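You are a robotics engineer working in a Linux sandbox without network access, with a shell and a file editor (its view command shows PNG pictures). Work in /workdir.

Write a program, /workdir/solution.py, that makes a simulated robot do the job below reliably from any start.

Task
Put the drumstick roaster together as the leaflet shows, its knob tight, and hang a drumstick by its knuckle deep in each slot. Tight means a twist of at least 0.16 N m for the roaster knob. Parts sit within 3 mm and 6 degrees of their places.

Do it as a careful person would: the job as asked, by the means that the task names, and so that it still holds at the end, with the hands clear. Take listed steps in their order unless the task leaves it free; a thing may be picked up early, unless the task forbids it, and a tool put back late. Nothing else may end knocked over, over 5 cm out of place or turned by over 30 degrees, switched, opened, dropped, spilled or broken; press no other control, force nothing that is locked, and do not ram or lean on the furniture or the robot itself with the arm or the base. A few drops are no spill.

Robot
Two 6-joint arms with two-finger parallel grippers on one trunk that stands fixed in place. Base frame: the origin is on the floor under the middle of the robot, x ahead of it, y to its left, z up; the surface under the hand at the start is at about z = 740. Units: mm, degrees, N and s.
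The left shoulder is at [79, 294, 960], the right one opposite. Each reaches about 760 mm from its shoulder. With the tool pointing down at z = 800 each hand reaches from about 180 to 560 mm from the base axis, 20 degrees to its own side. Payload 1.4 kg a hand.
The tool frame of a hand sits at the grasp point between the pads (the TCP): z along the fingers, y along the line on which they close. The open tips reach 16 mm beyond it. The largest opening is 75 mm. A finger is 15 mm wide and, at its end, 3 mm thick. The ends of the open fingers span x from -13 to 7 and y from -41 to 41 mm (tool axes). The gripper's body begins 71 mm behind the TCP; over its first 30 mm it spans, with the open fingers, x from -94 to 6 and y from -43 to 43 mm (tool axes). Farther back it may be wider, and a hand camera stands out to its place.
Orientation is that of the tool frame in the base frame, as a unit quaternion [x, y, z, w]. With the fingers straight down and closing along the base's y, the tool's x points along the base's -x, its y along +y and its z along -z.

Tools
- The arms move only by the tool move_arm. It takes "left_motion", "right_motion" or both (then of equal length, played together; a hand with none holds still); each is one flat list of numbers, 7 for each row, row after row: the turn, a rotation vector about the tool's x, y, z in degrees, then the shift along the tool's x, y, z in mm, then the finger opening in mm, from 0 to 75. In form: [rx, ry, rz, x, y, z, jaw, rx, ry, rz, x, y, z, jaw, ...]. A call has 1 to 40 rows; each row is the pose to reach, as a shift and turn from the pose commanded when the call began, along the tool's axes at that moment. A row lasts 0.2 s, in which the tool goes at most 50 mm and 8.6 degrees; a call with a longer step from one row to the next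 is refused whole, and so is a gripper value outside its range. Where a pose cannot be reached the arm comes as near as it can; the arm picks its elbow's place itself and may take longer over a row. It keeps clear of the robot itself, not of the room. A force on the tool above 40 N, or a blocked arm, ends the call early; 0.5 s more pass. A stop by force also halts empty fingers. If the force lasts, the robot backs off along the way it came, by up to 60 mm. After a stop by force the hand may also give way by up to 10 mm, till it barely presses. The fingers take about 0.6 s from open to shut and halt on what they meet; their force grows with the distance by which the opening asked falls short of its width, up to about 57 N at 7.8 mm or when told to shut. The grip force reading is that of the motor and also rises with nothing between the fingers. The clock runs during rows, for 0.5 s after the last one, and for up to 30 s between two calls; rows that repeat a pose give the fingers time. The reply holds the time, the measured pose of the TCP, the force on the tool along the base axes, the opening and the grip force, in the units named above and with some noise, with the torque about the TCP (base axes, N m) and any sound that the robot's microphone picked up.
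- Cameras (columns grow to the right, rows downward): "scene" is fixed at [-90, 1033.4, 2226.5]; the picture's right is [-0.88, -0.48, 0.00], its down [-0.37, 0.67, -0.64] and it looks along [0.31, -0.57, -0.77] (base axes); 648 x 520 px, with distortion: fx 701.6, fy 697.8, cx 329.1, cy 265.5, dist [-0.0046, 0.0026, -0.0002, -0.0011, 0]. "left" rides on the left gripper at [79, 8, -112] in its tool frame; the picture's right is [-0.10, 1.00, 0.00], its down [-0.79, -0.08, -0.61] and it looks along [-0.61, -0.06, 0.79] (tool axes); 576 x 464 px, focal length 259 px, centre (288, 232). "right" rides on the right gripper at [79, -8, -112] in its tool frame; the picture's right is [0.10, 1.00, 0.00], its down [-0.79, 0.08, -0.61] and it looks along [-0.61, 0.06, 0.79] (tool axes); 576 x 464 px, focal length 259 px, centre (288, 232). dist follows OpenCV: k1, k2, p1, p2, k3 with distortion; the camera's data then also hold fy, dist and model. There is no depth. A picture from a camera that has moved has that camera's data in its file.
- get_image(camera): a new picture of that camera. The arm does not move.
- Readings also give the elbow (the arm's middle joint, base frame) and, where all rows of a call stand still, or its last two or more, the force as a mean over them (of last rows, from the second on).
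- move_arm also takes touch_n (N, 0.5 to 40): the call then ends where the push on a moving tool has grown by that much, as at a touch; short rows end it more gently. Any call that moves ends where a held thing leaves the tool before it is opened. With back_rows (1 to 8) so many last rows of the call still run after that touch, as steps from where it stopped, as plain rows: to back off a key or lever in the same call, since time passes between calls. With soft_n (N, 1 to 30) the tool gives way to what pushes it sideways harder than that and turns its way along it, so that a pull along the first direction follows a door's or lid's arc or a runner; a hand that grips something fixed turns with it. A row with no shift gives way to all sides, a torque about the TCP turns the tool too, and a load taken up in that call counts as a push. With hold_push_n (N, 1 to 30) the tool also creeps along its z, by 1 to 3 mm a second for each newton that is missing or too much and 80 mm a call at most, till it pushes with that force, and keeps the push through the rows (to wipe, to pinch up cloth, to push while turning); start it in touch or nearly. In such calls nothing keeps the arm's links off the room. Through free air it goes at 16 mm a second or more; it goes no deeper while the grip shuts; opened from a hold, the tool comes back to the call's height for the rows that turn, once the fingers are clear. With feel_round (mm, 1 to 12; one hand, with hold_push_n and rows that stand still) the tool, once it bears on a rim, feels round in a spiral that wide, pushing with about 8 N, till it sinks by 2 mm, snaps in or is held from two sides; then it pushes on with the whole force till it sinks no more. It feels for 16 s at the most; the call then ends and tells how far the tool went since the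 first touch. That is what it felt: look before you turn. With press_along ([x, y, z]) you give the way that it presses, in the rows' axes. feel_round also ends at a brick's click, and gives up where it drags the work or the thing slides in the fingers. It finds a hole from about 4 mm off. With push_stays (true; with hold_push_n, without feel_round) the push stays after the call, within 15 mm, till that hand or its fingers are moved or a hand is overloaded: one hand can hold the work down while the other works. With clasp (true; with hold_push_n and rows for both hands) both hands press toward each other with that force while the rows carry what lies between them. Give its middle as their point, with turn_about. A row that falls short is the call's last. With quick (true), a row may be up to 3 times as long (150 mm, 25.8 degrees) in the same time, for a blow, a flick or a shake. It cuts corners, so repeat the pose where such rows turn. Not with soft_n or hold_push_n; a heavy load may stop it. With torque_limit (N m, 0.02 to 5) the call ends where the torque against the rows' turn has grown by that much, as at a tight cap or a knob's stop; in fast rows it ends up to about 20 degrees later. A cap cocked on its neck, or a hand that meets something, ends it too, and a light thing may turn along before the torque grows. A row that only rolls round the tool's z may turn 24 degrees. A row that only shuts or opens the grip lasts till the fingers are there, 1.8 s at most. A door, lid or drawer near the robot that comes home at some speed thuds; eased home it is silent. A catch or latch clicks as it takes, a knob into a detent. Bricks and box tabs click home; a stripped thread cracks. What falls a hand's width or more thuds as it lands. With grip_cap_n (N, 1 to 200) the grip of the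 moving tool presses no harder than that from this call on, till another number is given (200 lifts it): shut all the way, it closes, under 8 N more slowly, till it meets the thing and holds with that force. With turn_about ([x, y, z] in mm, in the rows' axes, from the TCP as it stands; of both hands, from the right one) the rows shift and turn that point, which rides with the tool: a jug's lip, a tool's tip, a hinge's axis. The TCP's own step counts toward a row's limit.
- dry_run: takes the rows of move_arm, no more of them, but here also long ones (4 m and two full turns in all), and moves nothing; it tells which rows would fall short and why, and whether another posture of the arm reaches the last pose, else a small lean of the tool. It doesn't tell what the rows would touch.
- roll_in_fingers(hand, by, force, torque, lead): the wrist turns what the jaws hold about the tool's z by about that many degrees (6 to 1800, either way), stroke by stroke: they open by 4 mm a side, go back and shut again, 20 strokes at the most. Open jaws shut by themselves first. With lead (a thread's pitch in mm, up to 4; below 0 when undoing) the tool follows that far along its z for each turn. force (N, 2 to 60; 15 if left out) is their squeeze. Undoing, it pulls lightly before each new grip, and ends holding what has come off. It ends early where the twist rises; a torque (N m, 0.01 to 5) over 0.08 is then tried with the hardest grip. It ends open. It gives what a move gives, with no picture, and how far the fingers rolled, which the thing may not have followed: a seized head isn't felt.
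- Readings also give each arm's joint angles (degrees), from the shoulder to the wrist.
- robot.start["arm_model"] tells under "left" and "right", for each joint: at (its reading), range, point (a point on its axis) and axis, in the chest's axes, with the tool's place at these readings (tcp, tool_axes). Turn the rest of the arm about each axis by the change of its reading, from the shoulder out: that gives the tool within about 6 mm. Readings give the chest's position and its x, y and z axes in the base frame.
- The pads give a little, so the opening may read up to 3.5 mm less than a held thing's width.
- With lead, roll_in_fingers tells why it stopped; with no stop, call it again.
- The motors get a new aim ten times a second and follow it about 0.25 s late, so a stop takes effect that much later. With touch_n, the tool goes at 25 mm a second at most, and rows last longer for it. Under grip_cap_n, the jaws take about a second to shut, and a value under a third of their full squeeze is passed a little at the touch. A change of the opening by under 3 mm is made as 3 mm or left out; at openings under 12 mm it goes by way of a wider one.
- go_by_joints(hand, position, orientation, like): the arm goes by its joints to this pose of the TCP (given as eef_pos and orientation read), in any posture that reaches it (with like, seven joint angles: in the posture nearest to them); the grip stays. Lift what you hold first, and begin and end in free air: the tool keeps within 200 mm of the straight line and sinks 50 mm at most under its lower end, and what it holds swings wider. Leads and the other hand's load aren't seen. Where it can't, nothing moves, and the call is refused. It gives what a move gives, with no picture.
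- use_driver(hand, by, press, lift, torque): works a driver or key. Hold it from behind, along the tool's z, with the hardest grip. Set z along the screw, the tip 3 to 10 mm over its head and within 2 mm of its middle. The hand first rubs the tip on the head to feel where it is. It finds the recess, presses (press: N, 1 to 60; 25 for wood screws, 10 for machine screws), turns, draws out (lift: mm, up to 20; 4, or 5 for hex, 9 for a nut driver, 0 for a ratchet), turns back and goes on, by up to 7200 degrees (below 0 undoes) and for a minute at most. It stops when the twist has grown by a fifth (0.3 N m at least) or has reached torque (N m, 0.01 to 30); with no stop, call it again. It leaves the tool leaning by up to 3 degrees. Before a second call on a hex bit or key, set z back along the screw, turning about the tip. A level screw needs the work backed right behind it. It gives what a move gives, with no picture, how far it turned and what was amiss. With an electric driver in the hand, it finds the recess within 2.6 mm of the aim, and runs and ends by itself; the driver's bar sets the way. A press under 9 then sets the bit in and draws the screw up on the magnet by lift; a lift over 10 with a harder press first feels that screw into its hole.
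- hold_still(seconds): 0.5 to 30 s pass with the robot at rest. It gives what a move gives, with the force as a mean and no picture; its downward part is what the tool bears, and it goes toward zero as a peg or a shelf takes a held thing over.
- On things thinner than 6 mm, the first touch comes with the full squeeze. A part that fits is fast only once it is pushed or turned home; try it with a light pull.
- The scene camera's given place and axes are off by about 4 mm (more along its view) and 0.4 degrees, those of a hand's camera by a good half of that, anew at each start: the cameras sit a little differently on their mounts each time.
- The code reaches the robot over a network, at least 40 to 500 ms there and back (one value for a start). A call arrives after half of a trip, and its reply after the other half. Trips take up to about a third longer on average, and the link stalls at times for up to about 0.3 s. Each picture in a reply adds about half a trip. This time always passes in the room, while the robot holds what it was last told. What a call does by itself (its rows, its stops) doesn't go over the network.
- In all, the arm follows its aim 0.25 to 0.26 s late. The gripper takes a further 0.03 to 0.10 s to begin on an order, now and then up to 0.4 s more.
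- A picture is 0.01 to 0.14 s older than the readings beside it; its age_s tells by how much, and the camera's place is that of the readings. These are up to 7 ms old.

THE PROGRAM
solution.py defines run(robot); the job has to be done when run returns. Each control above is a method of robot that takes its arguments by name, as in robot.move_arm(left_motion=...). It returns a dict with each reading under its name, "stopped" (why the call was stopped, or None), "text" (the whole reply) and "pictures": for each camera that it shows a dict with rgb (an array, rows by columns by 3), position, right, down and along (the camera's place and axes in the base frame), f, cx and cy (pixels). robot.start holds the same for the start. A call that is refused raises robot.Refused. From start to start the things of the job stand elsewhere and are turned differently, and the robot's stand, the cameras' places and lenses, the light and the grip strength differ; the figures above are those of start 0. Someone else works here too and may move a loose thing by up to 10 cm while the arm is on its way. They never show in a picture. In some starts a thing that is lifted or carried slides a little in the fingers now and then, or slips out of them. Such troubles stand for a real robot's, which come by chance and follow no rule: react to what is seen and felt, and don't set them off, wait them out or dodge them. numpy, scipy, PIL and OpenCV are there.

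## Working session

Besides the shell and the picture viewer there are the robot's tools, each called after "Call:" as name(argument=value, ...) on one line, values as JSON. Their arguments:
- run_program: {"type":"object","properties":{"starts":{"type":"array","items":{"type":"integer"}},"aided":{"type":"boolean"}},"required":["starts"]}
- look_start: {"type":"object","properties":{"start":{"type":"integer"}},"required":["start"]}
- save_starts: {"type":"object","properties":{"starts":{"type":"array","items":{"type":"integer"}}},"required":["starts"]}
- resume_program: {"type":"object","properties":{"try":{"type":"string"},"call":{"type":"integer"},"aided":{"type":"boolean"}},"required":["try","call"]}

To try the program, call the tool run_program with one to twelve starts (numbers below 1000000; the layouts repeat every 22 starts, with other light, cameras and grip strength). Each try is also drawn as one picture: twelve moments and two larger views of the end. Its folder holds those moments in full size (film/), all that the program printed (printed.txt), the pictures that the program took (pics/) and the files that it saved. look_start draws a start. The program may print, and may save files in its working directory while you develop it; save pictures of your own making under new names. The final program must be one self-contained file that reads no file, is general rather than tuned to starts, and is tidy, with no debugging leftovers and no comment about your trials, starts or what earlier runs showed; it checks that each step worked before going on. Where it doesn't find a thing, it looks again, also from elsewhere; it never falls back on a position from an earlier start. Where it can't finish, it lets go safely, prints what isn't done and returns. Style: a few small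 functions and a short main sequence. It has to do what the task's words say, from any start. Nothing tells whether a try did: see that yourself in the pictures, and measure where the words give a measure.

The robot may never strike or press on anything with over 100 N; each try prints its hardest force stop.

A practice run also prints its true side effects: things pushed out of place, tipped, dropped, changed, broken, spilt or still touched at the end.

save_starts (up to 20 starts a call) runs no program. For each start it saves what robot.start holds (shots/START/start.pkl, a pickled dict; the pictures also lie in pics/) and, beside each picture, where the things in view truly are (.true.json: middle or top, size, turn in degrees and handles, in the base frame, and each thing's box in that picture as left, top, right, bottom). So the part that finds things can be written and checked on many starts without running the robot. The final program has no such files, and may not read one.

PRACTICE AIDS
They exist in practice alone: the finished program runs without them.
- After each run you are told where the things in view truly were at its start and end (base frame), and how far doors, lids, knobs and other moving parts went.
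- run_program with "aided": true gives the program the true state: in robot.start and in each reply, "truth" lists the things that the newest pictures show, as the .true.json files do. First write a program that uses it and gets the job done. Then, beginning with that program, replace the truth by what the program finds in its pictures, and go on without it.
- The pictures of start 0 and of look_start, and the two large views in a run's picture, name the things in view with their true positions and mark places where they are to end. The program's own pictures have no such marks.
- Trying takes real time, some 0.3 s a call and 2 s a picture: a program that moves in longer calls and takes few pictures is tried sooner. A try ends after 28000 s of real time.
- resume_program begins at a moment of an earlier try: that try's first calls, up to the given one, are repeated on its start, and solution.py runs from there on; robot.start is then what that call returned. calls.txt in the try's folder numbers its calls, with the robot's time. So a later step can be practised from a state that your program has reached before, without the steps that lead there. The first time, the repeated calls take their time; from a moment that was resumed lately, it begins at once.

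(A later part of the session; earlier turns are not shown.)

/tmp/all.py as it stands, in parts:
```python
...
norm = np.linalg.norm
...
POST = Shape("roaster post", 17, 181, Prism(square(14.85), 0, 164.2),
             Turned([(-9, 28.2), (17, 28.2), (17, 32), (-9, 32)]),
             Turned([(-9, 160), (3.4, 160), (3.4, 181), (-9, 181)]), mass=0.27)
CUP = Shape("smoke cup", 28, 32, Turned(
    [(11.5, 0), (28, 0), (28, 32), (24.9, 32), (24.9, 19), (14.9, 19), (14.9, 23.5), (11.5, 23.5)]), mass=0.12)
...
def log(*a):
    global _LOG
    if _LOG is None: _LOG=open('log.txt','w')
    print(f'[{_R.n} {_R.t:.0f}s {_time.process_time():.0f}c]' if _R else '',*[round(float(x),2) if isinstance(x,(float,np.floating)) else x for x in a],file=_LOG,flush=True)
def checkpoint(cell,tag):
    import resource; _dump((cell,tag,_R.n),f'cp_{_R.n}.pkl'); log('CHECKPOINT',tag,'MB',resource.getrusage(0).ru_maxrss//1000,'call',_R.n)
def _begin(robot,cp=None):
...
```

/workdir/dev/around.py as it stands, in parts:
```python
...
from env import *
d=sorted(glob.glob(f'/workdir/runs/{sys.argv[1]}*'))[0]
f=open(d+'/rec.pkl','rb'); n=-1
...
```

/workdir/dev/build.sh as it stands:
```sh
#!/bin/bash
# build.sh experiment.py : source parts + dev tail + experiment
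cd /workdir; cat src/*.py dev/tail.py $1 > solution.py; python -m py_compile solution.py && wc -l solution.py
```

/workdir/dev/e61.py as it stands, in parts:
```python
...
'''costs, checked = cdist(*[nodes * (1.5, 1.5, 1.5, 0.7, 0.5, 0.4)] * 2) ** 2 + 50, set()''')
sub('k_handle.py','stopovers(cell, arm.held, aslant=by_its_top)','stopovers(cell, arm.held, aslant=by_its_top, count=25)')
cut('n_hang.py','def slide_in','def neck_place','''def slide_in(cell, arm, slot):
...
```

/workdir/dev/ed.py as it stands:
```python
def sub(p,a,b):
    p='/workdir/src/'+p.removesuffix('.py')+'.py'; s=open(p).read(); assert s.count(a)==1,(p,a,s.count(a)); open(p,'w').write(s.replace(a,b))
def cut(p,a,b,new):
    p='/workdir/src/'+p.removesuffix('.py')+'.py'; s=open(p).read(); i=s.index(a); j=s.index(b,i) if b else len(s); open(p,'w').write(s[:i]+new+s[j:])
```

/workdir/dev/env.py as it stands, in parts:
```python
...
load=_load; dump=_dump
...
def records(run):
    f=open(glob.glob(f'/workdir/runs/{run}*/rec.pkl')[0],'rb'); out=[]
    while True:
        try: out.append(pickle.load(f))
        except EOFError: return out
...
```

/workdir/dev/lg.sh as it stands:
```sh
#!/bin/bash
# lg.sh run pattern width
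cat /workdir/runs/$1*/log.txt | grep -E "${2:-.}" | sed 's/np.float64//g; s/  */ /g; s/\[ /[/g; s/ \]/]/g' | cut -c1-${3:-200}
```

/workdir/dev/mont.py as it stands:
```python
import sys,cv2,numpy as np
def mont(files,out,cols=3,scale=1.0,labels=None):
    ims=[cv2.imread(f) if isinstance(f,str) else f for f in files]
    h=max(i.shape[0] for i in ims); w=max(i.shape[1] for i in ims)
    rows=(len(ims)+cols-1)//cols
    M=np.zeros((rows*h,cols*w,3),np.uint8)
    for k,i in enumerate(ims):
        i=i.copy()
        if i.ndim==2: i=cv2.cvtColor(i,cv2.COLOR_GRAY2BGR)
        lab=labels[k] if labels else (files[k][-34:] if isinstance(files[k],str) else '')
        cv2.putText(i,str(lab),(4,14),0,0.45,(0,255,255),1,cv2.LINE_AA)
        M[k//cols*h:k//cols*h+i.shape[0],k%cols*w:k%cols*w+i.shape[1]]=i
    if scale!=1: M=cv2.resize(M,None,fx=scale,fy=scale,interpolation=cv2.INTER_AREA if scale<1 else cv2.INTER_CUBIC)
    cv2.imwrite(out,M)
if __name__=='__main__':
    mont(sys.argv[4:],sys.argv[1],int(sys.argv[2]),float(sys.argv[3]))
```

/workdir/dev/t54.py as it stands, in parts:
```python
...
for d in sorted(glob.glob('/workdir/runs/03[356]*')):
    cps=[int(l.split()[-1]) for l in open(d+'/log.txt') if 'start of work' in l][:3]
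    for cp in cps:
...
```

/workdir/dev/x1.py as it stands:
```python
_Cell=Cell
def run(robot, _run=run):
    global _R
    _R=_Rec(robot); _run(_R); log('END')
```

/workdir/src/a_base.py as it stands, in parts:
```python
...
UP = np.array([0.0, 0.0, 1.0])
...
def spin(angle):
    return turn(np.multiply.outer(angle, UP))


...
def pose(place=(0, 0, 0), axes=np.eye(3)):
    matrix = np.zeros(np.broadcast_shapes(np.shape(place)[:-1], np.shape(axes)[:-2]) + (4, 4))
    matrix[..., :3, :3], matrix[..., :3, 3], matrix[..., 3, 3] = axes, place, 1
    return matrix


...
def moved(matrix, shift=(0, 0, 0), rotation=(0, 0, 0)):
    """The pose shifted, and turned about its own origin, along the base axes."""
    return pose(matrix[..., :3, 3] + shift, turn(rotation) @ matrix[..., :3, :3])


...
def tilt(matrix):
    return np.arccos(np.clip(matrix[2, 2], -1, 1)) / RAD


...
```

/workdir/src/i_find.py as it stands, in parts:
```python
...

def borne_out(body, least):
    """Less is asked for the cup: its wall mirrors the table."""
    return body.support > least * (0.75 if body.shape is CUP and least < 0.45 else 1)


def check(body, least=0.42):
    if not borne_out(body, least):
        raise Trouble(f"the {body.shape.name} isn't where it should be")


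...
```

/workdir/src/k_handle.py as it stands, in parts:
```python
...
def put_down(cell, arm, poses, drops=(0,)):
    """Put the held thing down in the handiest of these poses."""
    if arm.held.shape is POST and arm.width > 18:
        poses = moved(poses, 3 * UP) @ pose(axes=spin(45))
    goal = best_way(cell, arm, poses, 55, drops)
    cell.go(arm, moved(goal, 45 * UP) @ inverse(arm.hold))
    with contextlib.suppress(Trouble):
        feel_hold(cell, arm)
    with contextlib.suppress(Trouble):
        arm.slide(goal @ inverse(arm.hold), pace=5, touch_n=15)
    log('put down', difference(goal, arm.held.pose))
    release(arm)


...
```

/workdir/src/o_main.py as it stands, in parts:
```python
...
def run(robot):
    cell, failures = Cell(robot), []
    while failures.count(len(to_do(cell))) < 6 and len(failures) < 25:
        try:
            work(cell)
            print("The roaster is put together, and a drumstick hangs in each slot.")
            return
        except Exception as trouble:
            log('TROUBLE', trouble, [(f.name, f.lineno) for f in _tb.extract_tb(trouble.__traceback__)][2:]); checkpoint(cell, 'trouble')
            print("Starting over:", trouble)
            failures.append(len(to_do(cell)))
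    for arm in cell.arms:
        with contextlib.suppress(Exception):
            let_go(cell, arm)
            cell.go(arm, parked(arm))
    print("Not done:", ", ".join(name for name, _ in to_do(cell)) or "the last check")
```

```bash
cd /workdir; dev/lg.sh 040_start75 'entered|TROUBLE|gripped|true|let go|put down|PLAN|NOW|locate|AGAIN' 200 | sed -n 3,44p; cat src/j_grip.py
```

```text
[38 76s 135c] PLAN roaster post right 17.21 tool z [0.36 -0.57 -0.74] at [564.69 -721.05 753.43] [[0.28 -0.96 -0.06]
[41 111s 135c] locate roaster post 0.39 [-1. -2.25 -0.2 0.48 0.12 0.58]
[41 111s 135c] true: post [542.0, -738.0, 754.0] err [22.55 15.01 -1.55] tilt 93/93.1 yaw -163/-159
[43 115s 136c] locate roaster post 0.42 [2.7 -0.19 -1.71 -0.36 -0.08 -0.61]
[43 115s 136c] true: post [542.0, -738.0, 754.0] err [24.34 14.51 -2.68] tilt 93/92.7 yaw -163/-160
[50 130s 136c] gripped 15.7 50.1 [0.64 -0.51 1.22 0.2 -0.15 0.09]
[52 132s 141c] locate roaster post 0.43 [-0.87 -0.38 0.88 -0.69 -2.39 -0.25]
[52 132s 141c] true: post [544.0, -738.0, 794.0] err [25.42 13.8 -0.28] tilt 91/90.7 yaw -149/-148
[52 132s 141c] TROUBLE the roaster post can't be brought to its place as it is held [('fit_part', 1628), ('fetch', 1542), ('put_down', 1560), ('best_way', 1387)]
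[53 140s 141c] let go left 75.0 75 None
[54 142s 141c] let go right 15.7 0 roaster post
[56 144s 146c] locate roaster post 0.45 [0.16 0.06 -0.09 0.07 0.36 0.18]
[56 144s 146c] true: post [417.0, -664.0, 815.0] err [22.83 12.02 -0.71] tilt 95/94.0 yaw -160/-160
[57 153s 146c] put down [2.9 -2.04 5.97 -0.7 -0.69 0.13]
[96 228s 154c] AGAIN pan 0.65 heel 0.69 tick 0.74 tick 0.71 tick 0.76 tick 0.71 tick 0.71 tick 0.71 tick 0.64 tick 0.64 tray 0.59 flet 0.69 lder 0.71 lid 0.74 knob 0.72 tube 0.69 cup 0.62 post 0.33 re
[96 228s 194c] NOW pan 0.65 heel 0.69 tick 0.74 tick 0.71 tick 0.76 tick 0.71 tick 0.71 tick 0.71 tick 0.64 tick 0.64 tray 0.59 flet 0.69 lder 0.71 lid 0.74 knob 0.72 tube 0.69 cup 0.62 rest 0.00 post
[96 228s 204c] PLAN roaster post right 10.1 tool z [0.15 -0.16 -0.98] at [440.85 -649.8 752.28] [[0.61 -0.79 -0.06]
[99 263s 204c] locate roaster post 0.66 [-0.61 -1.74 0.38 0.25 0.09 0.07]
[99 263s 204c] true: post [418.0, -663.0, 753.0] err [22.34 11.54 -0.75] tilt 94/93.9 yaw -161/-120
[101 267s 204c] locate roaster post 0.68 [1.16 1.43 -0.62 -0.08 -0.04 -0.12]
[101 267s 204c] true: post [418.0, -663.0, 753.0] err [23.32 12.89 -1.23] tilt 94/93.9 yaw -161/-121
[107 279s 204c] gripped 15.4 49.7 [0.71 -0.57 1.84 0.1 -0.12 0.24]
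[109 282s 210c] locate roaster post 0.52 [0.59 -0.65 -1.78 -0.34 -1.64 -0.45]
[109 282s 210c] true: post [420.0, -663.0, 793.0] err [22.09 11.47 -1.55] tilt 94/93.0 yaw -161/-134
[111 293s 216c] locate roaster post 0.48 [-0.03 -0.03 0.09 0.36 -0.45 0.11]
[111 293s 216c] true: post [335.0, -245.0, 803.0] err [12.93 10.69 -1.86] tilt 94/93.8 yaw -144/-70
[112 302s 216c] put down [-0.24 -0.05 2.06 0.23 0.11 0.1]
[115 308s 216c] TROUBLE the roaster post had to be put down, to be gripped anew [('fit_part', 1628), ('fetch', 1543)]
[116 310s 216c] let go left 75.0 75 None
[117 312s 216c] let go right 32.5 32.4 None
[153 385s 222c] AGAIN pan 0.65 heel 0.69 tick 0.74 tick 0.71 tick 0.72 tick 0.72 tick 0.71 tick 0.72 tick 0.70 tick 0.65 tray 0.62 flet 0.71 lder 0.72 lid 0.75 knob 0.66 tube 0.63 cup 0.62 rest 0.00 p
[153 385s 248c] NOW pan 0.65 heel 0.69 tick 0.74 tick 0.71 tick 0.72 tick 0.72 tick 0.71 tick 0.72 tick 0.70 tick 0.65 tray 0.62 flet 0.71 lder 0.72 lid 0.75 knob 0.66 tube 0.63 cup 0.62 rest 0.00 pos
[153 385s 249c] PLAN roaster post right 3.66 tool z [-0.35 0.44 -0.83] at [342.59 -235.17 754.33] None
[156 421s 250c] locate roaster post 0.42 [0.63 -2.83 -2.19 -0.16 -0.13 0.09]
[156 421s 250c] true: post [332.0, -246.0, 753.0] err [11.34 8.07 -0.53] tilt 94/94.0 yaw -144/-127
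[158 427s 250c] locate roaster post 0.39 [-0.02 3.51 -1.11 -0.21 -0.12 -0.45]
[158 427s 250c] true: post [332.0, -246.0, 753.0] err [10.76 11.12 -1.25] tilt 94/93.8 yaw -144/-128
[158 427s 250c] TROUBLE the roaster post isn't where it should be [('fit_part', 1628), ('fetch', 1536), ('take_hold', 1509), ('locate', 1128), ('check', 1114)]
[159 430s 250c] let go left 75.0 75 None
[160 432s 250c] let go right 75.0 75 None
[196 503s 256c] AGAIN pan 0.65 heel 0.69 tick 0.72 tick 0.73 tick 0.73 tick 0.73 tick 0.70 tick 0.71 tick 0.70 tick 0.65 tray 0.62 flet 0.70 lder 0.70 lid 0.74 knob 0.69 tube 0.62 cup 0.62 rest 0.00 p
[196 503s 282c] NOW pan 0.65 heel 0.69 tick 0.72 tick 0.73 tick 0.73 tick 0.73 tick 0.70 tick 0.71 tick 0.70 tick 0.65 tray 0.62 flet 0.70 lder 0.70 lid 0.74 knob 0.69 tube 0.62 cup 0.62 rest 0.00 pos
# ---------------------------------------------------------------- choosing grips

# For each part: in how many ways round it may be gripped, its width there, and the heights at which to grip it.
GRIPS = {PAN: (1, 5, ()), POST: (4, 14.7, (65, 85, 105, 125, 145)), CUP: (24, 56, (16, 21)), LID: (24, 34, (18.5, 20.5)),
         TUBE: (24, 31, (35, 52)), WHEEL: (4, 31.7, (14, 16.5)), KNOB: (24, 37.2, (14,)),
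         DRUMSTICK: (72, 44, (35,))}
PAD = 8      # how far beyond the TCP a part touches the pads
BACK = 60    # how far back the hand comes from
DROPS = (0, 10, 20, 30, 40, 50)    # how far above its place a part may be let go of, if the hand gets no lower


def ajar(shape):
    """The opening with which the fingers pass round a part."""
    return min(GRIPS[shape][1] + {LID: 16, PAN: 16, POST: 19, DRUMSTICK: 12}.get(shape, 22), OPEN)


@functools.cache
def grips(shape):
    """Poses of the tool in the part's frame, by kind of grip and by the way round."""
    ways, _, heights = GRIPS[shape]
    pitches = np.arange(-172.5, 181, 7.5)
    if shape is DRUMSTICK:
        pitches = pitches[abs(abs(pitches) - 97.5) < 16]
    axes = aim(pitches[:, None], np.arange(ways) * 360 / ways)
    pads = PAD + 3.5 * (shape is POST) * (abs(pitches) > 50)[:, None, None]
    tools = np.vstack([pose(UP * height - pads * axes[..., 2], axes) for height in heights])
    return tools[[fits_round(shape, tool) for tool in tools[:, 0]]]


def fits_round(shape, grip):
    balls = hand_balls(GRIPS[shape][1] + 4)
    gaps = shape.distance(apply(grip, balls[:, :3])) - balls[:, 3]
    return gaps.min() > 1.2 and gaps[balls[:, 3] > 0].min() > 4


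def grip_costs(cell, arm, body, tools, rise):
    """What speaks against each pose of the tool, for a hand that leaves it both backward and upward."""
    stops = arm.chain.solve(np.stack([tools, tools @ pose(-BACK * UP), moved(tools, rise * UP)]))
    joints, costs = joint_room(stops - arm.chain.errors[:6]).min(0), np.full(tools.shape[:-2], np.inf)
    good = (joints > 3) & (tools[..., 2, 2] < 0.1)
    if good.any():
        gaps = cell.room(arm, stops[:2, good].reshape(-1, 6), ajar(body.shape), [body]).reshape(2, -1).min(0)
        stretch = np.exp((-stops[..., good, 2].min(0) - 60) / 8)
        lean = 1 + tools[good][:, 2, 2] + 0.5 * (stops[0, good, 5] / 90) ** 2
        costs[good] = np.where(gaps > 3, 8 / joints[good] + 8 / np.maximum(gaps, 3) + stretch + lean, np.inf)
    return costs


def best_grips(cell, body, where, rise=30, drops=(0,), skews=(0,), rolls=(0,)):
    """For each arm and kind of grip on the body at this pose: the least cost, and the tool's pose for it.

    The tool may also be higher by one of the drops, askew by one of the skews, and farther round by one of the rolls."""
    shape, pads, variants = body.shape, grips(body.shape) @ pose(PAD * UP), list(itertools.product(drops, skews, rolls))
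    tools = [moved(where @ pose(axes=spin(roll)) @ pads, drop * UP, skew * UP) for drop, skew, roll in variants]
    tools, (drop, skew, roll) = np.concatenate(tools, 1) @ pose(-PAD * UP), np.repeat(variants, GRIPS[shape][0], axis=0).T
    costs = np.array([grip_costs(cell, arm, body, tools, (rise - drop)[:, None]) for arm in cell.arms])
    costs += drop / 40 + abs(skew) / 5 + abs(roll) / 30
    lever = norm((pads[:, 0, :3, 3] - shape.middle) @ where[:2, :3].T, axis=1)
    return costs.min(2) + shape.mass * lever / 8, tools[np.arange(len(tools)), costs.argmin(2)]


def best_way(cell, arm, goals, rise, drops=(0,)):
    """The pose, as good as a goal or right above one, to which the arm can best bring what it holds."""
    ways = GRIPS[arm.held.shape][0]
    poses = (goals[..., None, :, :] @ pose(axes=spin(np.arange(ways) * 360 / ways))).reshape(-1, 4, 4)
    poses, drop = np.array([moved(poses, drop * UP) for drop in drops]), np.array(drops)[:, None]
    costs = grip_costs(cell, arm, arm.held, poses @ inverse(arm.hold), (rise - drop)[..., None]) + drop / 40
    if costs.min() == np.inf:
        raise Trouble(f"the {arm.held.shape.name} can't be brought to its place as it is held")
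    return poses.reshape(-1, 4, 4)[costs.argmin()]


def stopovers(cell, body, aslant=False, count=100, tries=2500):
    """Poses in which the body could be put down within easy reach of each arm, so as to be gripped anew."""
    rests = {WHEEL: standing(), DRUMSTICK: RESTS[DRUMSTICK][0], POST: lying(18, 7, 181, 360)}
    rests, top, found = rests.get(body.shape, [poses[0] for poses in RESTS[body.shape]]), cell.scan.top, []
    if aslant:
        rests = lying(9, 9 + 0.7 * body.shape.height, body.shape.height, 360)
    for arm in cell.arms:
        spots = arm.chain.base * (1, 1, 0) + TABLE * UP + level(DICE.uniform(-65, 65, tries)) * DICE.uniform(270, 530, (tries, 1))
        poses = pose(spots, spin(DICE.uniform(0, 360, tries))) @ DICE.choice(rests, tries)
        skins = apply(poses, body.shape.skin[::3])
        inside = -top.distance(skins[..., :2].reshape(-1, 2)).reshape(tries, -1).max(1)
        room = np.minimum(gaps_to(cell.scenery(body), skins, 0, 30, table=False), inside - 25)
        found += [poses[k] for k in np.argsort(-room)[:count] if room[k] >= 12]
    if not found:
        raise Trouble(f"there is no room to put the {body.shape.name} down")
    return np.array(found)


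def plan(cell, body, there):
    """The arm and the tool's pose for gripping the body, and a stopover if that grip won't do for the goal.

    `there` holds what each arm and kind of grip cost at the goal."""
    leeway = dict(skews=range(-30, 31, 15), rolls=range(-30, 46, 15)) if body.shape is POST and tilt(body.pose) > 45 else {}
    here, tools = best_grips(cell, body, body.pose, **leeway)
    costs, stopover = here + there, None
    if costs.min() > 10:
        poses = stopovers(cell, body)
        stops = np.array([best_grips(cell, body, where)[0] for where in poses])
        onward = (stops + there).min((1, 2))
        onward = np.minimum(onward, (stops + (stops + onward[:, None, None]).min(0)).min((1, 2)) + 3)
        ways = here + stops + onward[:, None, None] + 3
        if ways.min() < costs.min():
            best = ways.min((1, 2)).argmin()
            costs, stopover = ways[best], poses[best]
    if costs.min() == np.inf:
        raise Trouble(f"no grip will do for the {body.shape.name}")
    side, kind = np.unravel_index(costs.argmin(), costs.shape)
    log('PLAN', body.shape.name, cell.arms[side].side, costs.min(), 'tool z', tools[side, kind, :3, 2], 'at', body.middle, None if stopover is None else stopover[:3, 2:].T)
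    return cell.arms[side], tools[side, kind], stopover
```

```bash
cd /workdir/dev; python - <<'E'
from ed import *
cut('i_find','def borne_out(body, least):','def check(body','''def borne_out(body, least):
    """Less is asked for the cup, whose wall mirrors the table, and for a lying post, which may have rolled."""
    vague = body.shape is CUP or body.shape is POST and tilt(body.pose) > 45
    return body.support > least * (0.75 if vague and least < 0.45 else 1)


''')
sub('k_handle','''    if arm.held.shape is POST and arm.width > 18:
        poses = moved(poses, 3 * UP) @ pose(axes=spin(45))
''','''    if arm.held.shape is POST:    # it may lie any way round
        poses = moved(poses, 2 * UP)[..., None, :, :] @ pose(axes=spin(np.arange(0, 90, 22.5)))
''')
sub('o_main','< 6 and len(failures) < 25','< 8 and len(failures) < 30')
E
./build.sh dev/x1.py; rm -rf ../runs/035_* ; cat ../src/a_base.py ../src/d_kin.py
```

```text
2228 solution.py
"""Put the drumstick roaster together and hang a drumstick in each of its slots.

The arms first calibrate themselves on their own pictures. Parts are then found
by fitting their shapes to the edges in the pictures of the hand cameras.
Units: mm, degrees, N. A pose is a 4 x 4 matrix in the base frame.
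"""
import contextlib
import functools
import itertools

import cv2
import numpy as np
from scipy.linalg import block_diag
from scipy.ndimage import gaussian_filter1d, maximum_filter
from scipy.sparse import coo_matrix
from scipy.sparse.csgraph import connected_components, dijkstra
from scipy.spatial import ConvexHull
from scipy.spatial.distance import cdist
from scipy.spatial.transform import Rotation

TABLE = 740.0
UP = np.array([0.0, 0.0, 1.0])
RAD = np.pi / 180
CROSS = np.cross(np.eye(3), np.eye(3)[:, None]).reshape(3, 9)
norm = np.linalg.norm


class Trouble(Exception):
    """A step did not work."""


# ---------------------------------------------------------------- geometry

def turn(vector):
    """The matrices of rotation vectors."""
    cross = cross_matrix(np.asarray(vector, float) * RAD)
    angle = norm(vector, axis=-1)[..., None, None] / 180
    return np.eye(3) + np.sinc(angle) * cross + 0.5 * np.sinc(angle / 2) ** 2 * cross @ cross


def spin(angle):
    return turn(np.multiply.outer(angle, UP))


def turn_vector(matrix):
    return Rotation.from_matrix(matrix[..., :3, :3]).as_rotvec() / RAD


def pose(place=(0, 0, 0), axes=np.eye(3)):
    matrix = np.zeros(np.broadcast_shapes(np.shape(place)[:-1], np.shape(axes)[:-2]) + (4, 4))
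    matrix[..., :3, :3], matrix[..., :3, 3], matrix[..., 3, 3] = axes, place, 1
    return matrix


def inverse(matrix):
    return np.linalg.inv(matrix)


def apply(matrix, points):
    shift = matrix[..., None, :3, 3] if matrix.ndim > 2 else matrix[:3, 3]
    return np.asarray(points, float) @ matrix[..., :3, :3].swapaxes(-1, -2) + shift


def moved(matrix, shift=(0, 0, 0), rotation=(0, 0, 0)):
    """The pose shifted, and turned about its own origin, along the base axes."""
    return pose(matrix[..., :3, 3] + shift, turn(rotation) @ matrix[..., :3, :3])


def about(point, axes):
    """The change of pose that turns things so about the point."""
    return pose(point, axes) @ pose(-point)


def difference(first, second):
    """The shift and turn that `moved` needs to bring the first pose to the second."""
    return np.r_[second[:3, 3] - first[:3, 3], turn_vector(second[:3, :3] @ first[:3, :3].T)]


def between(first, second, shares):
    """The poses at these shares of the straight way from one pose to another."""
    steps = np.multiply.outer(shares, difference(first, second))
    return moved(first, steps[..., :3], steps[..., 3:])


def unit(vectors):
    return vectors / np.maximum(norm(vectors, axis=-1, keepdims=True), 1e-9)


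def heading(vector):
    return np.arctan2(vector[1], vector[0]) / RAD


def level(angle):
    """The level unit vector with this heading."""
    angle = np.asarray(angle) * RAD
    return np.stack([np.cos(angle), np.sin(angle), 0 * angle], -1)


def wrap(angle, period=360):
    return (angle + period / 2) % period - period / 2


def tilt(matrix):
    return np.arccos(np.clip(matrix[2, 2], -1, 1)) / RAD


def aim(pitch, yaw, roll=0):
    """Tool axes: fingers down, raised by `pitch` toward the heading `yaw`, rolled about them."""
    return spin(yaw) @ turn(np.multiply.outer(180 - pitch, (0, 1, 0))) @ spin(roll)


def cross_matrix(vectors):
    return (vectors @ CROSS).reshape(vectors.shape + (3,))


# ---------------------------------------------------------------- kinematics

# From each joint to the next and on to the TCP, with the upper arm upright and the rest stretched ahead.
LINKS = np.array([(20, 0, 0), (0, 0, 264), (245, 0, 60), (74, 0, 0), (0, 0, 0), (166.3, 0, -44)])
JOINT_AXES = [2, 1, 1, 1, 2, 0]
TOOL_AXES = np.array([(0, 0, 1), (0, 1, 0), (-1, 0, 0)])
LIMITS = np.array([(-120, 120), (-88, 118), (-69, 85), (-88, 88), (-88, 88), (-118, 118)])
LINK_MASSES = np.array([1.4, 1.0, 0.45, 0.4, 0.65])
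# What makes an arm differ from its readings, as (mean, spread): the joints' zeros, their
# give per N m, their play under gravity, and the shift and turn of the camera on its mount.
ARM_ERRORS = np.array([(0, 1.5), (0, 0.5), (0, 0.5), (0, 2.5), (0, 2), (0, 3),
                       (0, 0.001), (0.05, 0.02), (0.05, 0.03), (0.45, 0.3), (0.7, 0.4), (0.5, 0.1),
                       (0, 0.001), (0, 0.02), (0, 0.02), (0.1, 0.05), (0.1, 0.1), (0.25, 0.15),
                       (0, 1.9), (0, 1.9), (0, 1.9), (0, 0.2), (0, 0.2), (0, 0.2)])
SWING_PLAY = 0.13


def picture_pose(picture):
    axes = np.c_[picture["right"], picture["down"], picture["along"]]
    return pose(picture["position"], Rotation.from_matrix(axes).as_matrix())


def read_pose(reply, side):
    return pose(reply[side + "_eef_pos"], Rotation.from_quat(reply[side + "_orientation"]).as_matrix())


def joint_room(angles):
    """How far the joints are from the nearest limit; below zero where the pose is out of reach."""
    return np.minimum(angles - LIMITS[:, 0], LIMITS[:, 1] - angles).min(-1)


class Chain:
    """An arm's joints: where its readings put the tool, and where the tool truly is."""

    def __init__(self, start, side):
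        chest = pose(start["chest position"], np.array(start["chest axes"]).T)
        first, second = apply(chest, start["arm_model"][side]["point"][:2])
        self.base = np.r_[first[:2], second[2]]
        self.mount = inverse(read_pose(start, side)) @ picture_pose(start["pictures"][side])
        self.errors, self.spreads = ARM_ERRORS.T.copy()
        self.expected, self.frame = self.errors.copy(), np.eye(4)

    def forward(self, angles):
        """The tool's pose, and a point and the direction of each joint's axis."""
        axes, points, directions = np.eye(3), [self.base + 0 * angles[..., :3]], []
        for k, (link, axis) in enumerate(zip(LINKS, JOINT_AXES)):
            axes = axes @ turn(angles[..., k, None] * np.eye(3)[axis])
            directions.append(axes[..., axis])
            points.append(points[-1] + axes @ link)
        points, directions = np.stack(points, -2), np.stack(directions, -2) @ self.frame[:3, :3].T
        return self.frame @ pose(points[..., 6, :], axes @ TOOL_AXES), apply(self.frame, points[..., :6, :]), directions

    def as_read(self, angles):
        return inverse(self.frame) @ self.forward(angles)[0]

    def from_read(self, tool):
        return self.solve(self.frame @ tool)

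    def solve(self, tool):
        """The joint angles for poses of the tool; beyond their limits where it is out of reach."""
        tool = inverse(self.frame) @ tool
        axes = tool[..., :3, :3] @ TOOL_AXES.T
        wrist = tool[..., :3, 3] - axes @ LINKS[5] - self.base
        swing = np.arctan2(wrist[..., 1], wrist[..., 0])
        rest = turn(-swing[..., None] / RAD * UP) @ axes
        pitch = np.arctan2(-rest[..., 2, 0], rest[..., 0, 0])
        out = np.hypot(wrist[..., 0], wrist[..., 1]) - LINKS[0, 0] - LINKS[3, 0] * np.cos(pitch)
        up = wrist[..., 2] + LINKS[3, 0] * np.sin(pitch)
        upper, fore = norm(LINKS[1:3], axis=1)
        cosine = (out ** 2 + up ** 2 - upper ** 2 - fore ** 2) / (2 * upper * fore)
        fold = np.arccos(np.clip(cosine, -1, 1))
        shoulder = np.arctan2(out, up) - np.arctan2(fore * np.sin(fold), upper + fore * np.cos(fold))
        elbow = fold - np.arctan2(LINKS[2, 0], LINKS[2, 2])
        return np.stack([swing, shoulder, elbow, pitch - shoulder - elbow, np.arcsin(np.clip(rest[..., 1, 0], -1, 1)),
                         np.arctan2(-rest[..., 1, 2], rest[..., 1, 1])], -1) / RAD

    def slopes(self, angles, point):
        """How a point on the tool shifts, and the tool turns, with each joint."""
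        _, points, axes = self.forward(angles)
        return np.hstack([np.cross(axes, point - points) * RAD, axes]).T

    def error_terms(self, angles, load):
        """What each joint's zero, give and play get multiplied by, with `load` kg in the hand."""
        tool, points, axes = self.forward(angles)
        centres = [points[1:3].mean(0), points[2:4].mean(0), points[4], apply(tool, (-44, 0, -131))]
        centres, masses = np.array(centres + [apply(tool, (-40, 0, -80)), tool[:3, 3]]), np.r_[LINK_MASSES, load]
        carried = np.triu(np.ones((6, 6)), -1) * masses
        moments = carried @ centres - carried.sum(1)[:, None] * points
        torques = (np.cross(moments, -UP) * axes).sum(1) * 9.81e-3
        return np.array([np.ones(6), torques, np.tanh(torques / 0.05)])

    def bend(self, angles, load):
        """By how much the true joint angles exceed the read ones."""
        return (self.errors[:18].reshape(3, 6) * self.error_terms(angles, load)).sum(0)

    def camera(self, tool):
        return tool @ self.mount @ pose(self.errors[18:21], turn(self.errors[21:]))
```

Call:
run_program(starts=[91,97,79,80,81,82], aided=true)

```text
start 91: the program ran to its end; ended at 2316 s after 901 calls; force stops 0; side effects: none; picture: runs/041_start91/film.png
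truly, at the start (base frame, mm): roaster pan middle [570.0, 20.0, 758.0], turned -90.0 degrees; roaster post middle [546.0, -469.0, 753.0], turned 33.0 degrees; smoke cup middle [413.0, -71.0, 756.0], turned 108.0 degrees; smoke cup lid middle [489.0, -448.0, 750.0], turned 49.0 degrees; spacer tube middle [494.0, -199.0, 775.0], turned -164.0 degrees; slotted wheel middle [672.0, -216.0, 758.0], turned -87.0 degrees; chicken drumstick middle [405.0, 429.0, 762.0], turned 165.0 degrees; chicken drumstick middle [472.0, 438.0, 762.0], turned -12.0 degrees; chicken drumstick middle [538.0, 446.0, 762.0], turned 161.0 degrees; chicken drumstick middle [605.0, 455.0, 762.0], turned -12.0 degrees; chicken drumstick middle [423.0, 288.0, 762.0], turned 166.0 degrees; chicken drumstick middle [489.0, 297.0, 762.0], turned -18.0 degrees; chicken drumstick middle [556.0, 305.0, 762.0], turned 169.0 degrees; chicken drumstick middle [622.0, 314.0, 762.0], turned -16.0 degrees; roaster knob middle [412.0, -246.0, 753.0], turned -129.0 degrees; wheel rest middle [605.0, -229.0, 746.0], turned -88.0 degrees
truly, at the end (base frame, mm): roaster pan middle [426.0, -257.0, 758.0], turned -82.0 degrees; smoke cup middle [425.0, -256.0, 796.0], turned 143.0 degrees; smoke cup lid middle [425.0, -256.0, 816.0], turned 133.0 degrees; spacer tube middle [425.0, -257.0, 862.0], turned -111.0 degrees; slotted wheel middle [426.0, -257.0, 906.0], turned -78.0 degrees; chicken drumstick middle [463.0, -202.0, 855.0], turned -128.0 degrees; chicken drumstick middle [481.0, -293.0, 855.0], turned -127.0 degrees; chicken drumstick middle [361.0, -270.0, 855.0], turned -147.0 degrees; chicken drumstick middle [439.0, -322.0, 855.0], turned -69.0 degrees; chicken drumstick middle [389.0,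 -312.0, 855.0], turned -51.0 degrees; chicken drumstick middle [491.0, -245.0, 855.0], turned -148.0 degrees; chicken drumstick middle [370.0, -220.0, 855.0], turned -127.0 degrees; chicken drumstick middle [413.0, -192.0, 855.0], turned -129.0 degrees; roaster knob middle [426.0, -257.0, 929.0], turned -68.0 degrees; sheet pan middle [514.0, 371.0, 746.0], turned -83.0 degrees
Starting over: the roaster post can't be brought to its place as it is held
Starting over: the roaster post can't be brought to its place as it is held
Starting over: the roaster post isn't where it should be
The roaster is put together, and a drumstick hangs in each slot.

start 97: the program ran to its end; ended at 2525 s after 1094 calls; force stops 0; side effects: none; picture: runs/041_start97/film.png
truly, at the start (base frame, mm): roaster pan middle [498.0, -186.0, 758.0], turned -95.0 degrees; roaster post middle [542.0, -738.0, 754.0], turned -163.0 degrees; smoke cup middle [318.0, -123.0, 756.0], turned 52.0 degrees; smoke cup lid middle [303.0, -460.0, 750.0], turned -33.0 degrees; spacer tube middle [319.0, -576.0, 775.0], turned -88.0 degrees; slotted wheel middle [500.0, -430.0, 761.0], turned -90.0 degrees; chicken drumstick middle [376.0, 247.0, 762.0], turned 146.0 degrees; chicken drumstick middle [441.0, 233.0, 762.0], turned -31.0 degrees; chicken drumstick middle [507.0, 219.0, 762.0], turned 142.0 degrees; chicken drumstick middle [572.0, 205.0, 762.0], turned -31.0 degrees; chicken drumstick middle [346.0, 108.0, 762.0], turned 147.0 degrees; chicken drumstick middle [412.0, 94.0, 762.0], turned -37.0 degrees; chicken drumstick middle [477.0, 80.0, 762.0], turned 150.0 degrees; chicken drumstick middle [543.0, 66.0, 762.0], turned -35.0 degrees; roaster knob middle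 [281.0, -262.0, 753.0], turned 10.0 degrees; sheet pan middle [459.0, 157.0, 746.0], turned -102.0 degrees
truly, at the end (base frame, mm): roaster pan middle [425.0, -220.0, 758.0], turned -99.0 degrees; smoke cup middle [424.0, -220.0, 796.0], turned -117.0 degrees; smoke cup lid middle [423.0, -220.0, 816.0], turned 18.0 degrees; spacer tube middle [424.0, -221.0, 862.0], turned 64.0 degrees; slotted wheel middle [425.0, -220.0, 906.0], turned -99.0 degrees; chicken drumstick middle [490.0, -230.0, 855.0], turned -140.0 degrees; chicken drumstick middle [437.0, -154.0, 855.0], turned -120.0 degrees; chicken drumstick middle [414.0, -285.0, 855.0], turned -158.0 degrees; chicken drumstick middle [463.0, -274.0, 855.0], turned -87.0 degrees; chicken drumstick middle [359.0, -211.0, 855.0], turned -119.0 degrees; chicken drumstick middle [370.0, -258.0, 855.0], turned 125.0 degrees; chicken drumstick middle [478.0, -181.0, 855.0], turned -98.0 degrees; chicken drumstick middle [387.0, -166.0, 855.0], turned 51.0 degrees; roaster knob middle [425.0, -220.0, 929.0], turned -29.0 degrees; wheel rest middle [500.0, -430.0, 746.0], turned -90.0 degrees; post holder middle [512.0, -587.0, 759.0], turned -73.0 degrees
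Starting over: the roaster post had to be put down, to be gripped anew
Starting over: the roaster post isn't where it should be
Starting over: the right arm was stopped: stopped in row 12 (right hand): the held thing left the tool; the commanded pose is now the measured one
Starting over: the drumstick isn't where it should be
Starting over: the left arm was stopped: stopped in row 15 (left hand): the held thing left the tool; the commanded pose is now the measured one
Starting over: the left arm was stopped: stopped in row 7 (left hand): the held thing left the tool; the commanded pose is now the measured one
Starting over: the right arm was stopped: stopped in row 5 (right hand): the held thing left the tool; the commanded pose is now the measured one
The roaster is put together, and a drumstick hangs in each slot.

start 79: the program ran to its end; ended at 1650 s after 757 calls; force stops 0; side effects: none; picture: runs/041_start79/film.png
truly, at the start (base frame, mm): roaster pan middle [546.0, -181.0, 758.0], turned 95.0 degrees; roaster post middle [465.0, -395.0, 830.0], turned -106.0 degrees; smoke cup middle [388.0, -429.0, 756.0], turned 2.0 degrees; smoke cup lid middle [427.0, -539.0, 750.0], turned 2.0 degrees; spacer tube middle [416.0, -628.0, 775.0], turned -100.0 degrees; slotted wheel middle [606.0, -425.0, 761.0], turned -87.0 degrees; chicken drumstick middle [451.0, 260.0, 762.0], turned 144.0 degrees; chicken drumstick middle [516.0, 244.0, 762.0], turned -33.0 degrees; chicken drumstick middle [581.0, 228.0, 762.0], turned 140.0 degrees; chicken drumstick middle [646.0, 211.0, 762.0], turned -33.0 degrees; chicken drumstick middle [416.0, 122.0, 762.0], turned 145.0 degrees; chicken drumstick middle [481.0, 106.0, 762.0], turned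 -39.0 degrees; chicken drumstick middle [546.0, 90.0, 762.0], turned 148.0 degrees; chicken drumstick middle [611.0, 74.0, 762.0], turned -37.0 degrees; roaster knob middle [512.0, -649.0, 753.0], turned 142.0 degrees; sheet pan middle [531.0, 167.0, 746.0], turned -104.0 degrees
truly, at the end (base frame, mm): roaster pan middle [467.0, -239.0, 758.0], turned 93.0 degrees; smoke cup middle [465.0, -239.0, 796.0], turned 61.0 degrees; smoke cup lid middle [465.0, -239.0, 816.0], turned 62.0 degrees; spacer tube middle [468.0, -239.0, 862.0], turned -54.0 degrees; slotted wheel middle [466.0, -239.0, 906.0], turned -84.0 degrees; chicken drumstick middle [400.0, -245.0, 855.0], turned -135.0 degrees; chicken drumstick middle [508.0, -187.0, 855.0], turned -90.0 degrees; chicken drumstick middle [415.0, -197.0, 855.0], turned -173.0 degrees; chicken drumstick middle [473.0, -305.0, 855.0], turned -82.0 degrees; chicken drumstick middle [425.0, -291.0, 855.0], turned -94.0 degrees; chicken drumstick middle [533.0, -233.0, 855.0], turned -112.0 degrees; chicken drumstick middle [518.0, -281.0, 855.0], turned -156.0 degrees; chicken drumstick middle [460.0, -173.0, 855.0], turned -104.0 degrees; roaster knob middle [467.0, -239.0, 929.0], turned 172.0 degrees; wheel rest middle [606.0, -425.0, 746.0], turned -87.0 degrees; post holder middle [620.0, -570.0, 759.0], turned -90.0 degrees
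The roaster is put together, and a drumstick hangs in each slot.

start 80: the program ran to its end; ended at 2085 s after 814 calls; force stops 0; side effects: none; picture: runs/041_start80/film.png
truly, at the start (base frame, mm): roaster pan middle [558.0, -54.0, 758.0], turned -9.0 degrees; roaster post middle [308.0, -421.0, 830.0], turned -4.0 degrees; smoke cup middle [492.0, -519.0, 756.0], turned 122.0 degrees; smoke cup lid middle [326.0, -210.0, 750.0], turned 18.0 degrees; spacer tube middle [315.0, -96.0, 775.0], turned 86.0 degrees; slotted wheel middle [550.0, -280.0, 761.0], turned -90.0 degrees; chicken drumstick middle [439.0, 361.0, 762.0], turned 153.0 degrees; chicken drumstick middle [506.0, 355.0, 762.0], turned -24.0 degrees; chicken drumstick middle [573.0, 349.0, 762.0], turned 149.0 degrees; chicken drumstick middle [640.0, 343.0, 762.0], turned -25.0 degrees; chicken drumstick middle [426.0, 220.0, 762.0], turned 154.0 degrees; chicken drumstick middle [493.0, 214.0, 762.0], turned -31.0 degrees; chicken drumstick middle [560.0, 208.0, 762.0], turned 157.0 degrees; chicken drumstick middle [627.0, 202.0, 762.0], turned -29.0 degrees; roaster knob middle [357.0, -487.0, 753.0], turned -105.0 degrees; post holder middle [570.0, -420.0, 759.0], turned -90.0 degrees
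truly, at the end (base frame, mm): roaster pan middle [427.0, -144.0, 758.0], turned -4.0 degrees; smoke cup middle [426.0, -144.0, 796.0], turned -167.0 degrees; smoke cup lid middle [428.0, -144.0, 816.0], turned -30.0 degrees; spacer tube middle [426.0, -144.0, 862.0], turned 53.0 degrees; slotted wheel middle [426.0, -144.0, 906.0], turned -93.0 degrees; chicken drumstick middle [430.0, -78.0, 855.0], turned -41.0 degrees; chicken drumstick middle [492.0, -148.0, 855.0], turned -101.0 degrees; chicken drumstick middle [377.0, -190.0, 855.0], turned -105.0 degrees; chicken drumstick middle [469.0, -194.0, 855.0], turned -70.0 degrees; chicken drumstick middle [423.0, -210.0, 855.0], turned -71.0 degrees; chicken drumstick middle [475.0, -100.0, 855.0], turned -111.0 degrees; chicken drumstick middle [359.0, -140.0, 855.0], turned -132.0 degrees; chicken drumstick middle [381.0, -96.0, 855.0], turned -71.0 degrees; roaster knob middle [426.0, -144.0, 929.0], turned -33.0 degrees; post holder middle [570.0, -420.0, 759.0], turned -90.0 degrees; sheet pan middle [533.0, 281.0, 746.0], turned -95.0 degrees
Starting over: the fingers didn't close well on the roaster post
The roaster is put together, and a drumstick hangs in each slot.

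start 81: the program ran to its end; ended at 1801 s after 776 calls; force stops 0; side effects: none; picture: runs/041_start81/film.png
truly, at the start (base frame, mm): roaster pan middle [515.0, -85.0, 758.0], turned 86.0 degrees; roaster post middle [329.0, -446.0, 830.0], turned 179.0 degrees; smoke cup middle [333.0, -98.0, 756.0], turned -36.0 degrees; smoke cup lid middle [342.0, -244.0, 750.0], turned -158.0 degrees; spacer tube middle [349.0, -559.0, 775.0], turned 149.0 degrees; slotted wheel middle [550.0, -330.0, 761.0], turned -90.0 degrees; chicken drumstick middle [439.0, 345.0, 762.0], turned 149.0 degrees; chicken drumstick middle [505.0, 334.0, 762.0], turned -28.0 degrees; chicken drumstick middle [571.0, 324.0, 762.0], turned 145.0 degrees; chicken drumstick middle [638.0, 313.0, 762.0], turned -29.0 degrees; chicken drumstick middle [417.0, 205.0, 762.0], turned 150.0 degrees; chicken drumstick middle [483.0, 194.0, 762.0], turned -34.0 degrees; chicken drumstick middle [549.0, 183.0, 762.0], turned 153.0 degrees; chicken drumstick middle [615.0, 173.0, 762.0], turned -32.0 degrees; roaster knob middle [520.0, -603.0, 753.0], turned -45.0 degrees; sheet pan middle [527.0, 259.0, 746.0], turned -99.0 degrees
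truly, at the end (base frame, mm): roaster pan middle [431.0, -144.0, 758.0], turned 86.0 degrees; smoke cup middle [430.0, -144.0, 796.0], turned 149.0 degrees; smoke cup lid middle [430.0, -144.0, 816.0], turned -168.0 degrees; spacer tube middle [430.0, -143.0, 862.0], turned -130.0 degrees; slotted wheel middle [431.0, -144.0, 906.0], turned -94.0 degrees; chicken drumstick middle [363.0, -138.0, 855.0], turned -108.0 degrees; chicken drumstick middle [497.0, -148.0, 855.0], turned -123.0 degrees; chicken drumstick middle [481.0, -100.0, 855.0], turned -141.0 degrees; chicken drumstick middle [425.0, -210.0, 855.0], turned -111.0 degrees; chicken drumstick middle [476.0, -194.0, 855.0], turned -75.0 degrees; chicken drumstick middle [380.0, -188.0, 855.0], turned -71.0 degrees; chicken drumstick middle [435.0, -77.0, 855.0], turned -136.0 degrees; chicken drumstick middle [386.0, -94.0, 855.0], turned -61.0 degrees; roaster knob middle [431.0, -144.0, 929.0], turned -7.0 degrees; post holder middle [570.0, -470.0, 759.0], turned -90.0 degrees; wheel rest middle [550.0, -330.0, 746.0], turned -90.0 degrees
Starting over: the smoke cup lid isn't where it should be
The roaster is put together, and a drumstick hangs in each slot.

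start 82: the program ran to its end; ended at 1585 s after 720 calls; force stops 0; side effects: none; picture: runs/041_start82/film.png
truly, at the start (base frame, mm): roaster pan middle [482.0, -164.0, 758.0], turned 3.0 degrees; roaster post middle [597.0, -632.0, 830.0], turned -61.0 degrees; smoke cup middle [374.0, -466.0, 756.0], turned -64.0 degrees; smoke cup lid middle [301.0, -567.0, 750.0], turned 31.0 degrees; spacer tube middle [377.0, -313.0, 775.0], turned 51.0 degrees; slotted wheel middle [552.0, -401.0, 761.0], turned -80.0 degrees; chicken drumstick middle [401.0, 231.0, 762.0], turned 160.0 degrees; chicken drumstick middle [468.0, 234.0, 762.0], turned -17.0 degrees; chicken drumstick middle [535.0, 236.0, 762.0], turned 156.0 degrees; chicken drumstick middle [602.0, 239.0, 762.0], turned -17.0 degrees; chicken drumstick middle [407.0, 90.0, 762.0], turned 161.0 degrees; chicken drumstick middle [474.0, 92.0, 762.0], turned -23.0 degrees; chicken drumstick middle [541.0, 94.0, 762.0], turned 164.0 degrees; chicken drumstick middle [607.0, 97.0, 762.0], turned -21.0 degrees; roaster knob middle [550.0, -702.0, 753.0], turned 167.0 degrees; post holder middle [520.0, -570.0, 759.0], turned -90.0 degrees
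truly, at the end (base frame, mm): roaster pan middle [430.0, -193.0, 758.0], turned 0.0 degrees; smoke cup middle [432.0, -192.0, 796.0], turned -67.0 degrees; smoke cup lid middle [433.0, -192.0, 816.0], turned 86.0 degrees; spacer tube middle [431.0, -192.0, 862.0], turned 62.0 degrees; slotted wheel middle [431.0, -193.0, 906.0], turned -92.0 degrees; chicken drumstick middle [384.0, -146.0, 855.0], turned -92.0 degrees; chicken drumstick middle [498.0, -194.0, 855.0], turned -115.0 degrees; chicken drumstick middle [477.0, -240.0, 855.0], turned -121.0 degrees; chicken drumstick middle [434.0, -126.0, 855.0], turned -108.0 degrees; chicken drumstick middle [383.0, -238.0, 855.0], turned -112.0 degrees; chicken drumstick middle [364.0, -192.0, 855.0], turned -156.0 degrees; chicken drumstick middle [479.0, -146.0, 855.0], turned -91.0 degrees; chicken drumstick middle [430.0, -259.0, 855.0], turned -148.0 degrees; roaster knob middle [431.0, -192.0, 929.0], turned -151.0 degrees; post holder middle [520.0, -570.0, 759.0], turned -90.0 degrees; wheel rest middle [552.0, -401.0, 746.0], turned -80.0 degrees
The roaster is put together, and a drumstick hangs in each slot.
```

```bash
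cd /workdir/dev; cat > off.py <<'E'
"""off.py RUNGLOB : offsets of the parts from the pan at checkpoints knob/drawn/tight/end"""
from env import *
N=['roaster post','smoke cup','smoke cup lid','spacer tube','slotted wheel','roaster knob']
for d in sorted(glob.glob(f'/workdir/runs/{sys.argv[1]}*')):
    f=open(d+'/rec.pkl','rb'); n=-1; last={}; out=[]
    marks={int(l.split()[-1]):l.split('CHECKPOINT ')[1].split(' call')[0].split(' MB')[0].split()[-1][:5] for l in open(d+'/log.txt') if 'CHECKPOINT' in l}
    def row():
        p=np.array(last['roaster pan']['centre'])
        return ' '.join('%d,%d'%tuple((np.array(last[k]['centre'])-p)[:2]) if k in last and norm((np.array(last[k]['centre'])-p)[:2])<8 else '-' for k in N)
    while True:
        try: name,k,r=pickle.load(f)
        except EOFError: break
        n+=1
        for t in r.get('truth') or []: last[t['name']]=t
        if n in marks and marks[n] in('tube','tight'): out.append(marks[n]+' '+row())
    print(d[-10:],' | '.join(out+['end '+row()]).replace(' - -',''))
E
python off.py '0[34][6701]'; python - <<'E'
import json,glob
t=json.load(open(glob.glob('/workdir/start0/pics/000_scene*.json')[0])); print(str(t)[:600])
E
ls /workdir/start0/pics
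```

```text
36_start54 tube 0,1 -2,1 -1,1 -1,1 | tight 0,0 -1,1 0,1 -1,0 0,0 0,0 | end 0,0 -1,1 0,1 -1,1 0,0 0,0
36_start60 tube -1,0 -1,1 -2,1 -2,0 | tight 0,-1 0,0 -1,1 -1,0 1,-1 0,-1 | end 0,-1 1,0 -1,1 -1,0 1,-1 0,-1
36_start61 tube 0,0 1,1 1,1 0,0 | tight 0,0 1,1 1,1 1,1 0,0 0,0 | end 1,0 2,1 2,1 1,2 1,0 1,0
36_start62 tube -1,0 0,0 -1,0 1,0 | tight 0,0 0,0 -1,0 2,0 1,0 0,0 | end 0,0 0,0 -1,0 2,0 -1,0 0,0
36_start64 tube 0,0 -1,2 -1,0 0,0 | tight 0,0 -1,1 -1,0 -1,0 0,0 0,0 | end 0,0 0,1 -1,0 0,0 0,0 0,0
36_start65 end 0,0 0,0 -1,-1 0,1
37_start65 tube -1,0 -1,1 -2,0 0,-1 | tight 0,0 -1,2 -1,1 1,0 0,0 0,0 | end 1,0 0,1 0,0 2,0 1,1 1,0
37_start66 tube 0,0 0,1 0,0 2,-1 | tight 0,0 0,2 0,1 1,-1 0,0 0,0 | end 0,0 1,2 1,1 2,0 0,1 0,0
37_start67 tube 0,0 1,-1 2,0 0,-1 | tight 0,0 0,0 2,1 0,0 0,0 0,0 | end 0,0 0,0 2,1 0,0 0,0 0,0
37_start68 tube 0,-1 -1,1 0,1 0,-2 | tight -1,1 -1,2 0,2 -1,0 0,1 -1,1 | end -1,1 -1,2 0,2 -1,0 0,1 -1,1
37_start71 tube 0,0 -1,1 1,1 1,1 | tight 0,-1 -1,0 1,-1 0,-1 0,-1 0,-1 | end 0,0 0,1 1,0 1,0 0,0 0,0
37_start72 tube 0,0 -1,-1 -1,-1 0,1 | tight 0,-1 0,0 1,1 0,-2 0,-1 0,-1 | end 0,-1 0,0 1,1 0,-2 0,0 0,-1
40_start73 tube 0,0 0,0 -1,0 0,-1 | tight 1,0 0,0 -1,0 0,-1 1,0 1,0 | end 1,0 0,0 -1,0 0,-2 1,-1 1,0
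40_start74 tube 0,-1 -1,-2 -2,-1 0,0 | tight 0,0 -1,-1 -2,-1 -1,0 0,0 0,0 | end 0,0 -1,-1 -2,-1 0,0 0,0 0,0
40_start75 tube -1,0 -1,0 -2,0 -2,1 | tight 0,1 -1,1 -1,1 -1,1 0,1 0,1 | end 0,1 -1,1 -1,1 -1,1 0,1 0,1
40_start76 tube 0,1 1,0 0,0 1,2 | tight 0,0 0,-1 0,0 1,1 0,1 0,0 | end 0,0 0,-1 0,0 1,1 0,0 0,0
40_start77 tube 0,-1 -1,0 -1,0 -1,0 | tight 0,-1 -1,0 -1,0 -1,0 0,0 0,-1 | end 0,-1 -1,0 -1,0 0,0 1,-1 0,-1
40_start78 tube -1,0 0,-1 0,-1 -1,1 | tight 1,-1 1,-2 1,-2 0,1 1,-1 1,-1 | end 1,-1 1,-2 1,-2 0,1 1,-1 1,-1
41_start79 tube 0,0 -2,0 -2,0 1,1 | tight 0,0 -2,0 -2,0 1,0 0,0 0,0 | end 0,0 -2,0 -2,0 1,0 -1,0 0,0
41_start80 tube 0,0 0,-1 1,-1 -1,0 | tight -1,0 -1,0 1,0 -1,0 -1,0 -1,0 | end -1,0 -1,0 1,0 -1,0 -1,0 -1,0
41_start81 tube -1,0 -2,0 -2,0 -2,1 | tight 0,0 -1,0 -1,0 -1,1 0,0 0,0 | end 0,0 -1,0 -1,0 -1,1 0,0 0,0
41_start82 tube 0,0 1,0 2,0 0,1 | tight 1,1 2,1 3,1 1,1 1,0 1,1 | end 1,1 2,1 3,1 1,1 1,0 1,1
41_start91 tube 0,0 -1,0 -2,0 -2,0 | tight 0,0 -1,1 -1,1 -1,1 0,0 0,0 | end 0,0 -1,1 -1,1 -1,0 0,0 0,0
41_start97 tube 0,0 -1,0 -1,0 0,-1 | tight 0,0 -1,0 -2,0 -1,-1 0,0 0,0 | end 0,0 -1,0 -2,0 -1,-1 0,0 0,0
{'position': [-90.0, 1033.4, 2226.5], 'right': [-0.8783, -0.478, 0.0], 'down': [-0.3657, 0.6719, -0.644], 'along': [0.3079, -0.5657, -0.765], 'f': 701.6, 'cx': 329.1, 'cy': 265.5, 'fy': 697.8, 'dist': [-0.0046, 0.0026, -0.0002, -0.0011, 0], 'model': 'radial', 'age_s': 0.075}
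000_left.json
000_left.png
000_right.json
000_right.png
000_scene.json
000_scene.png
```

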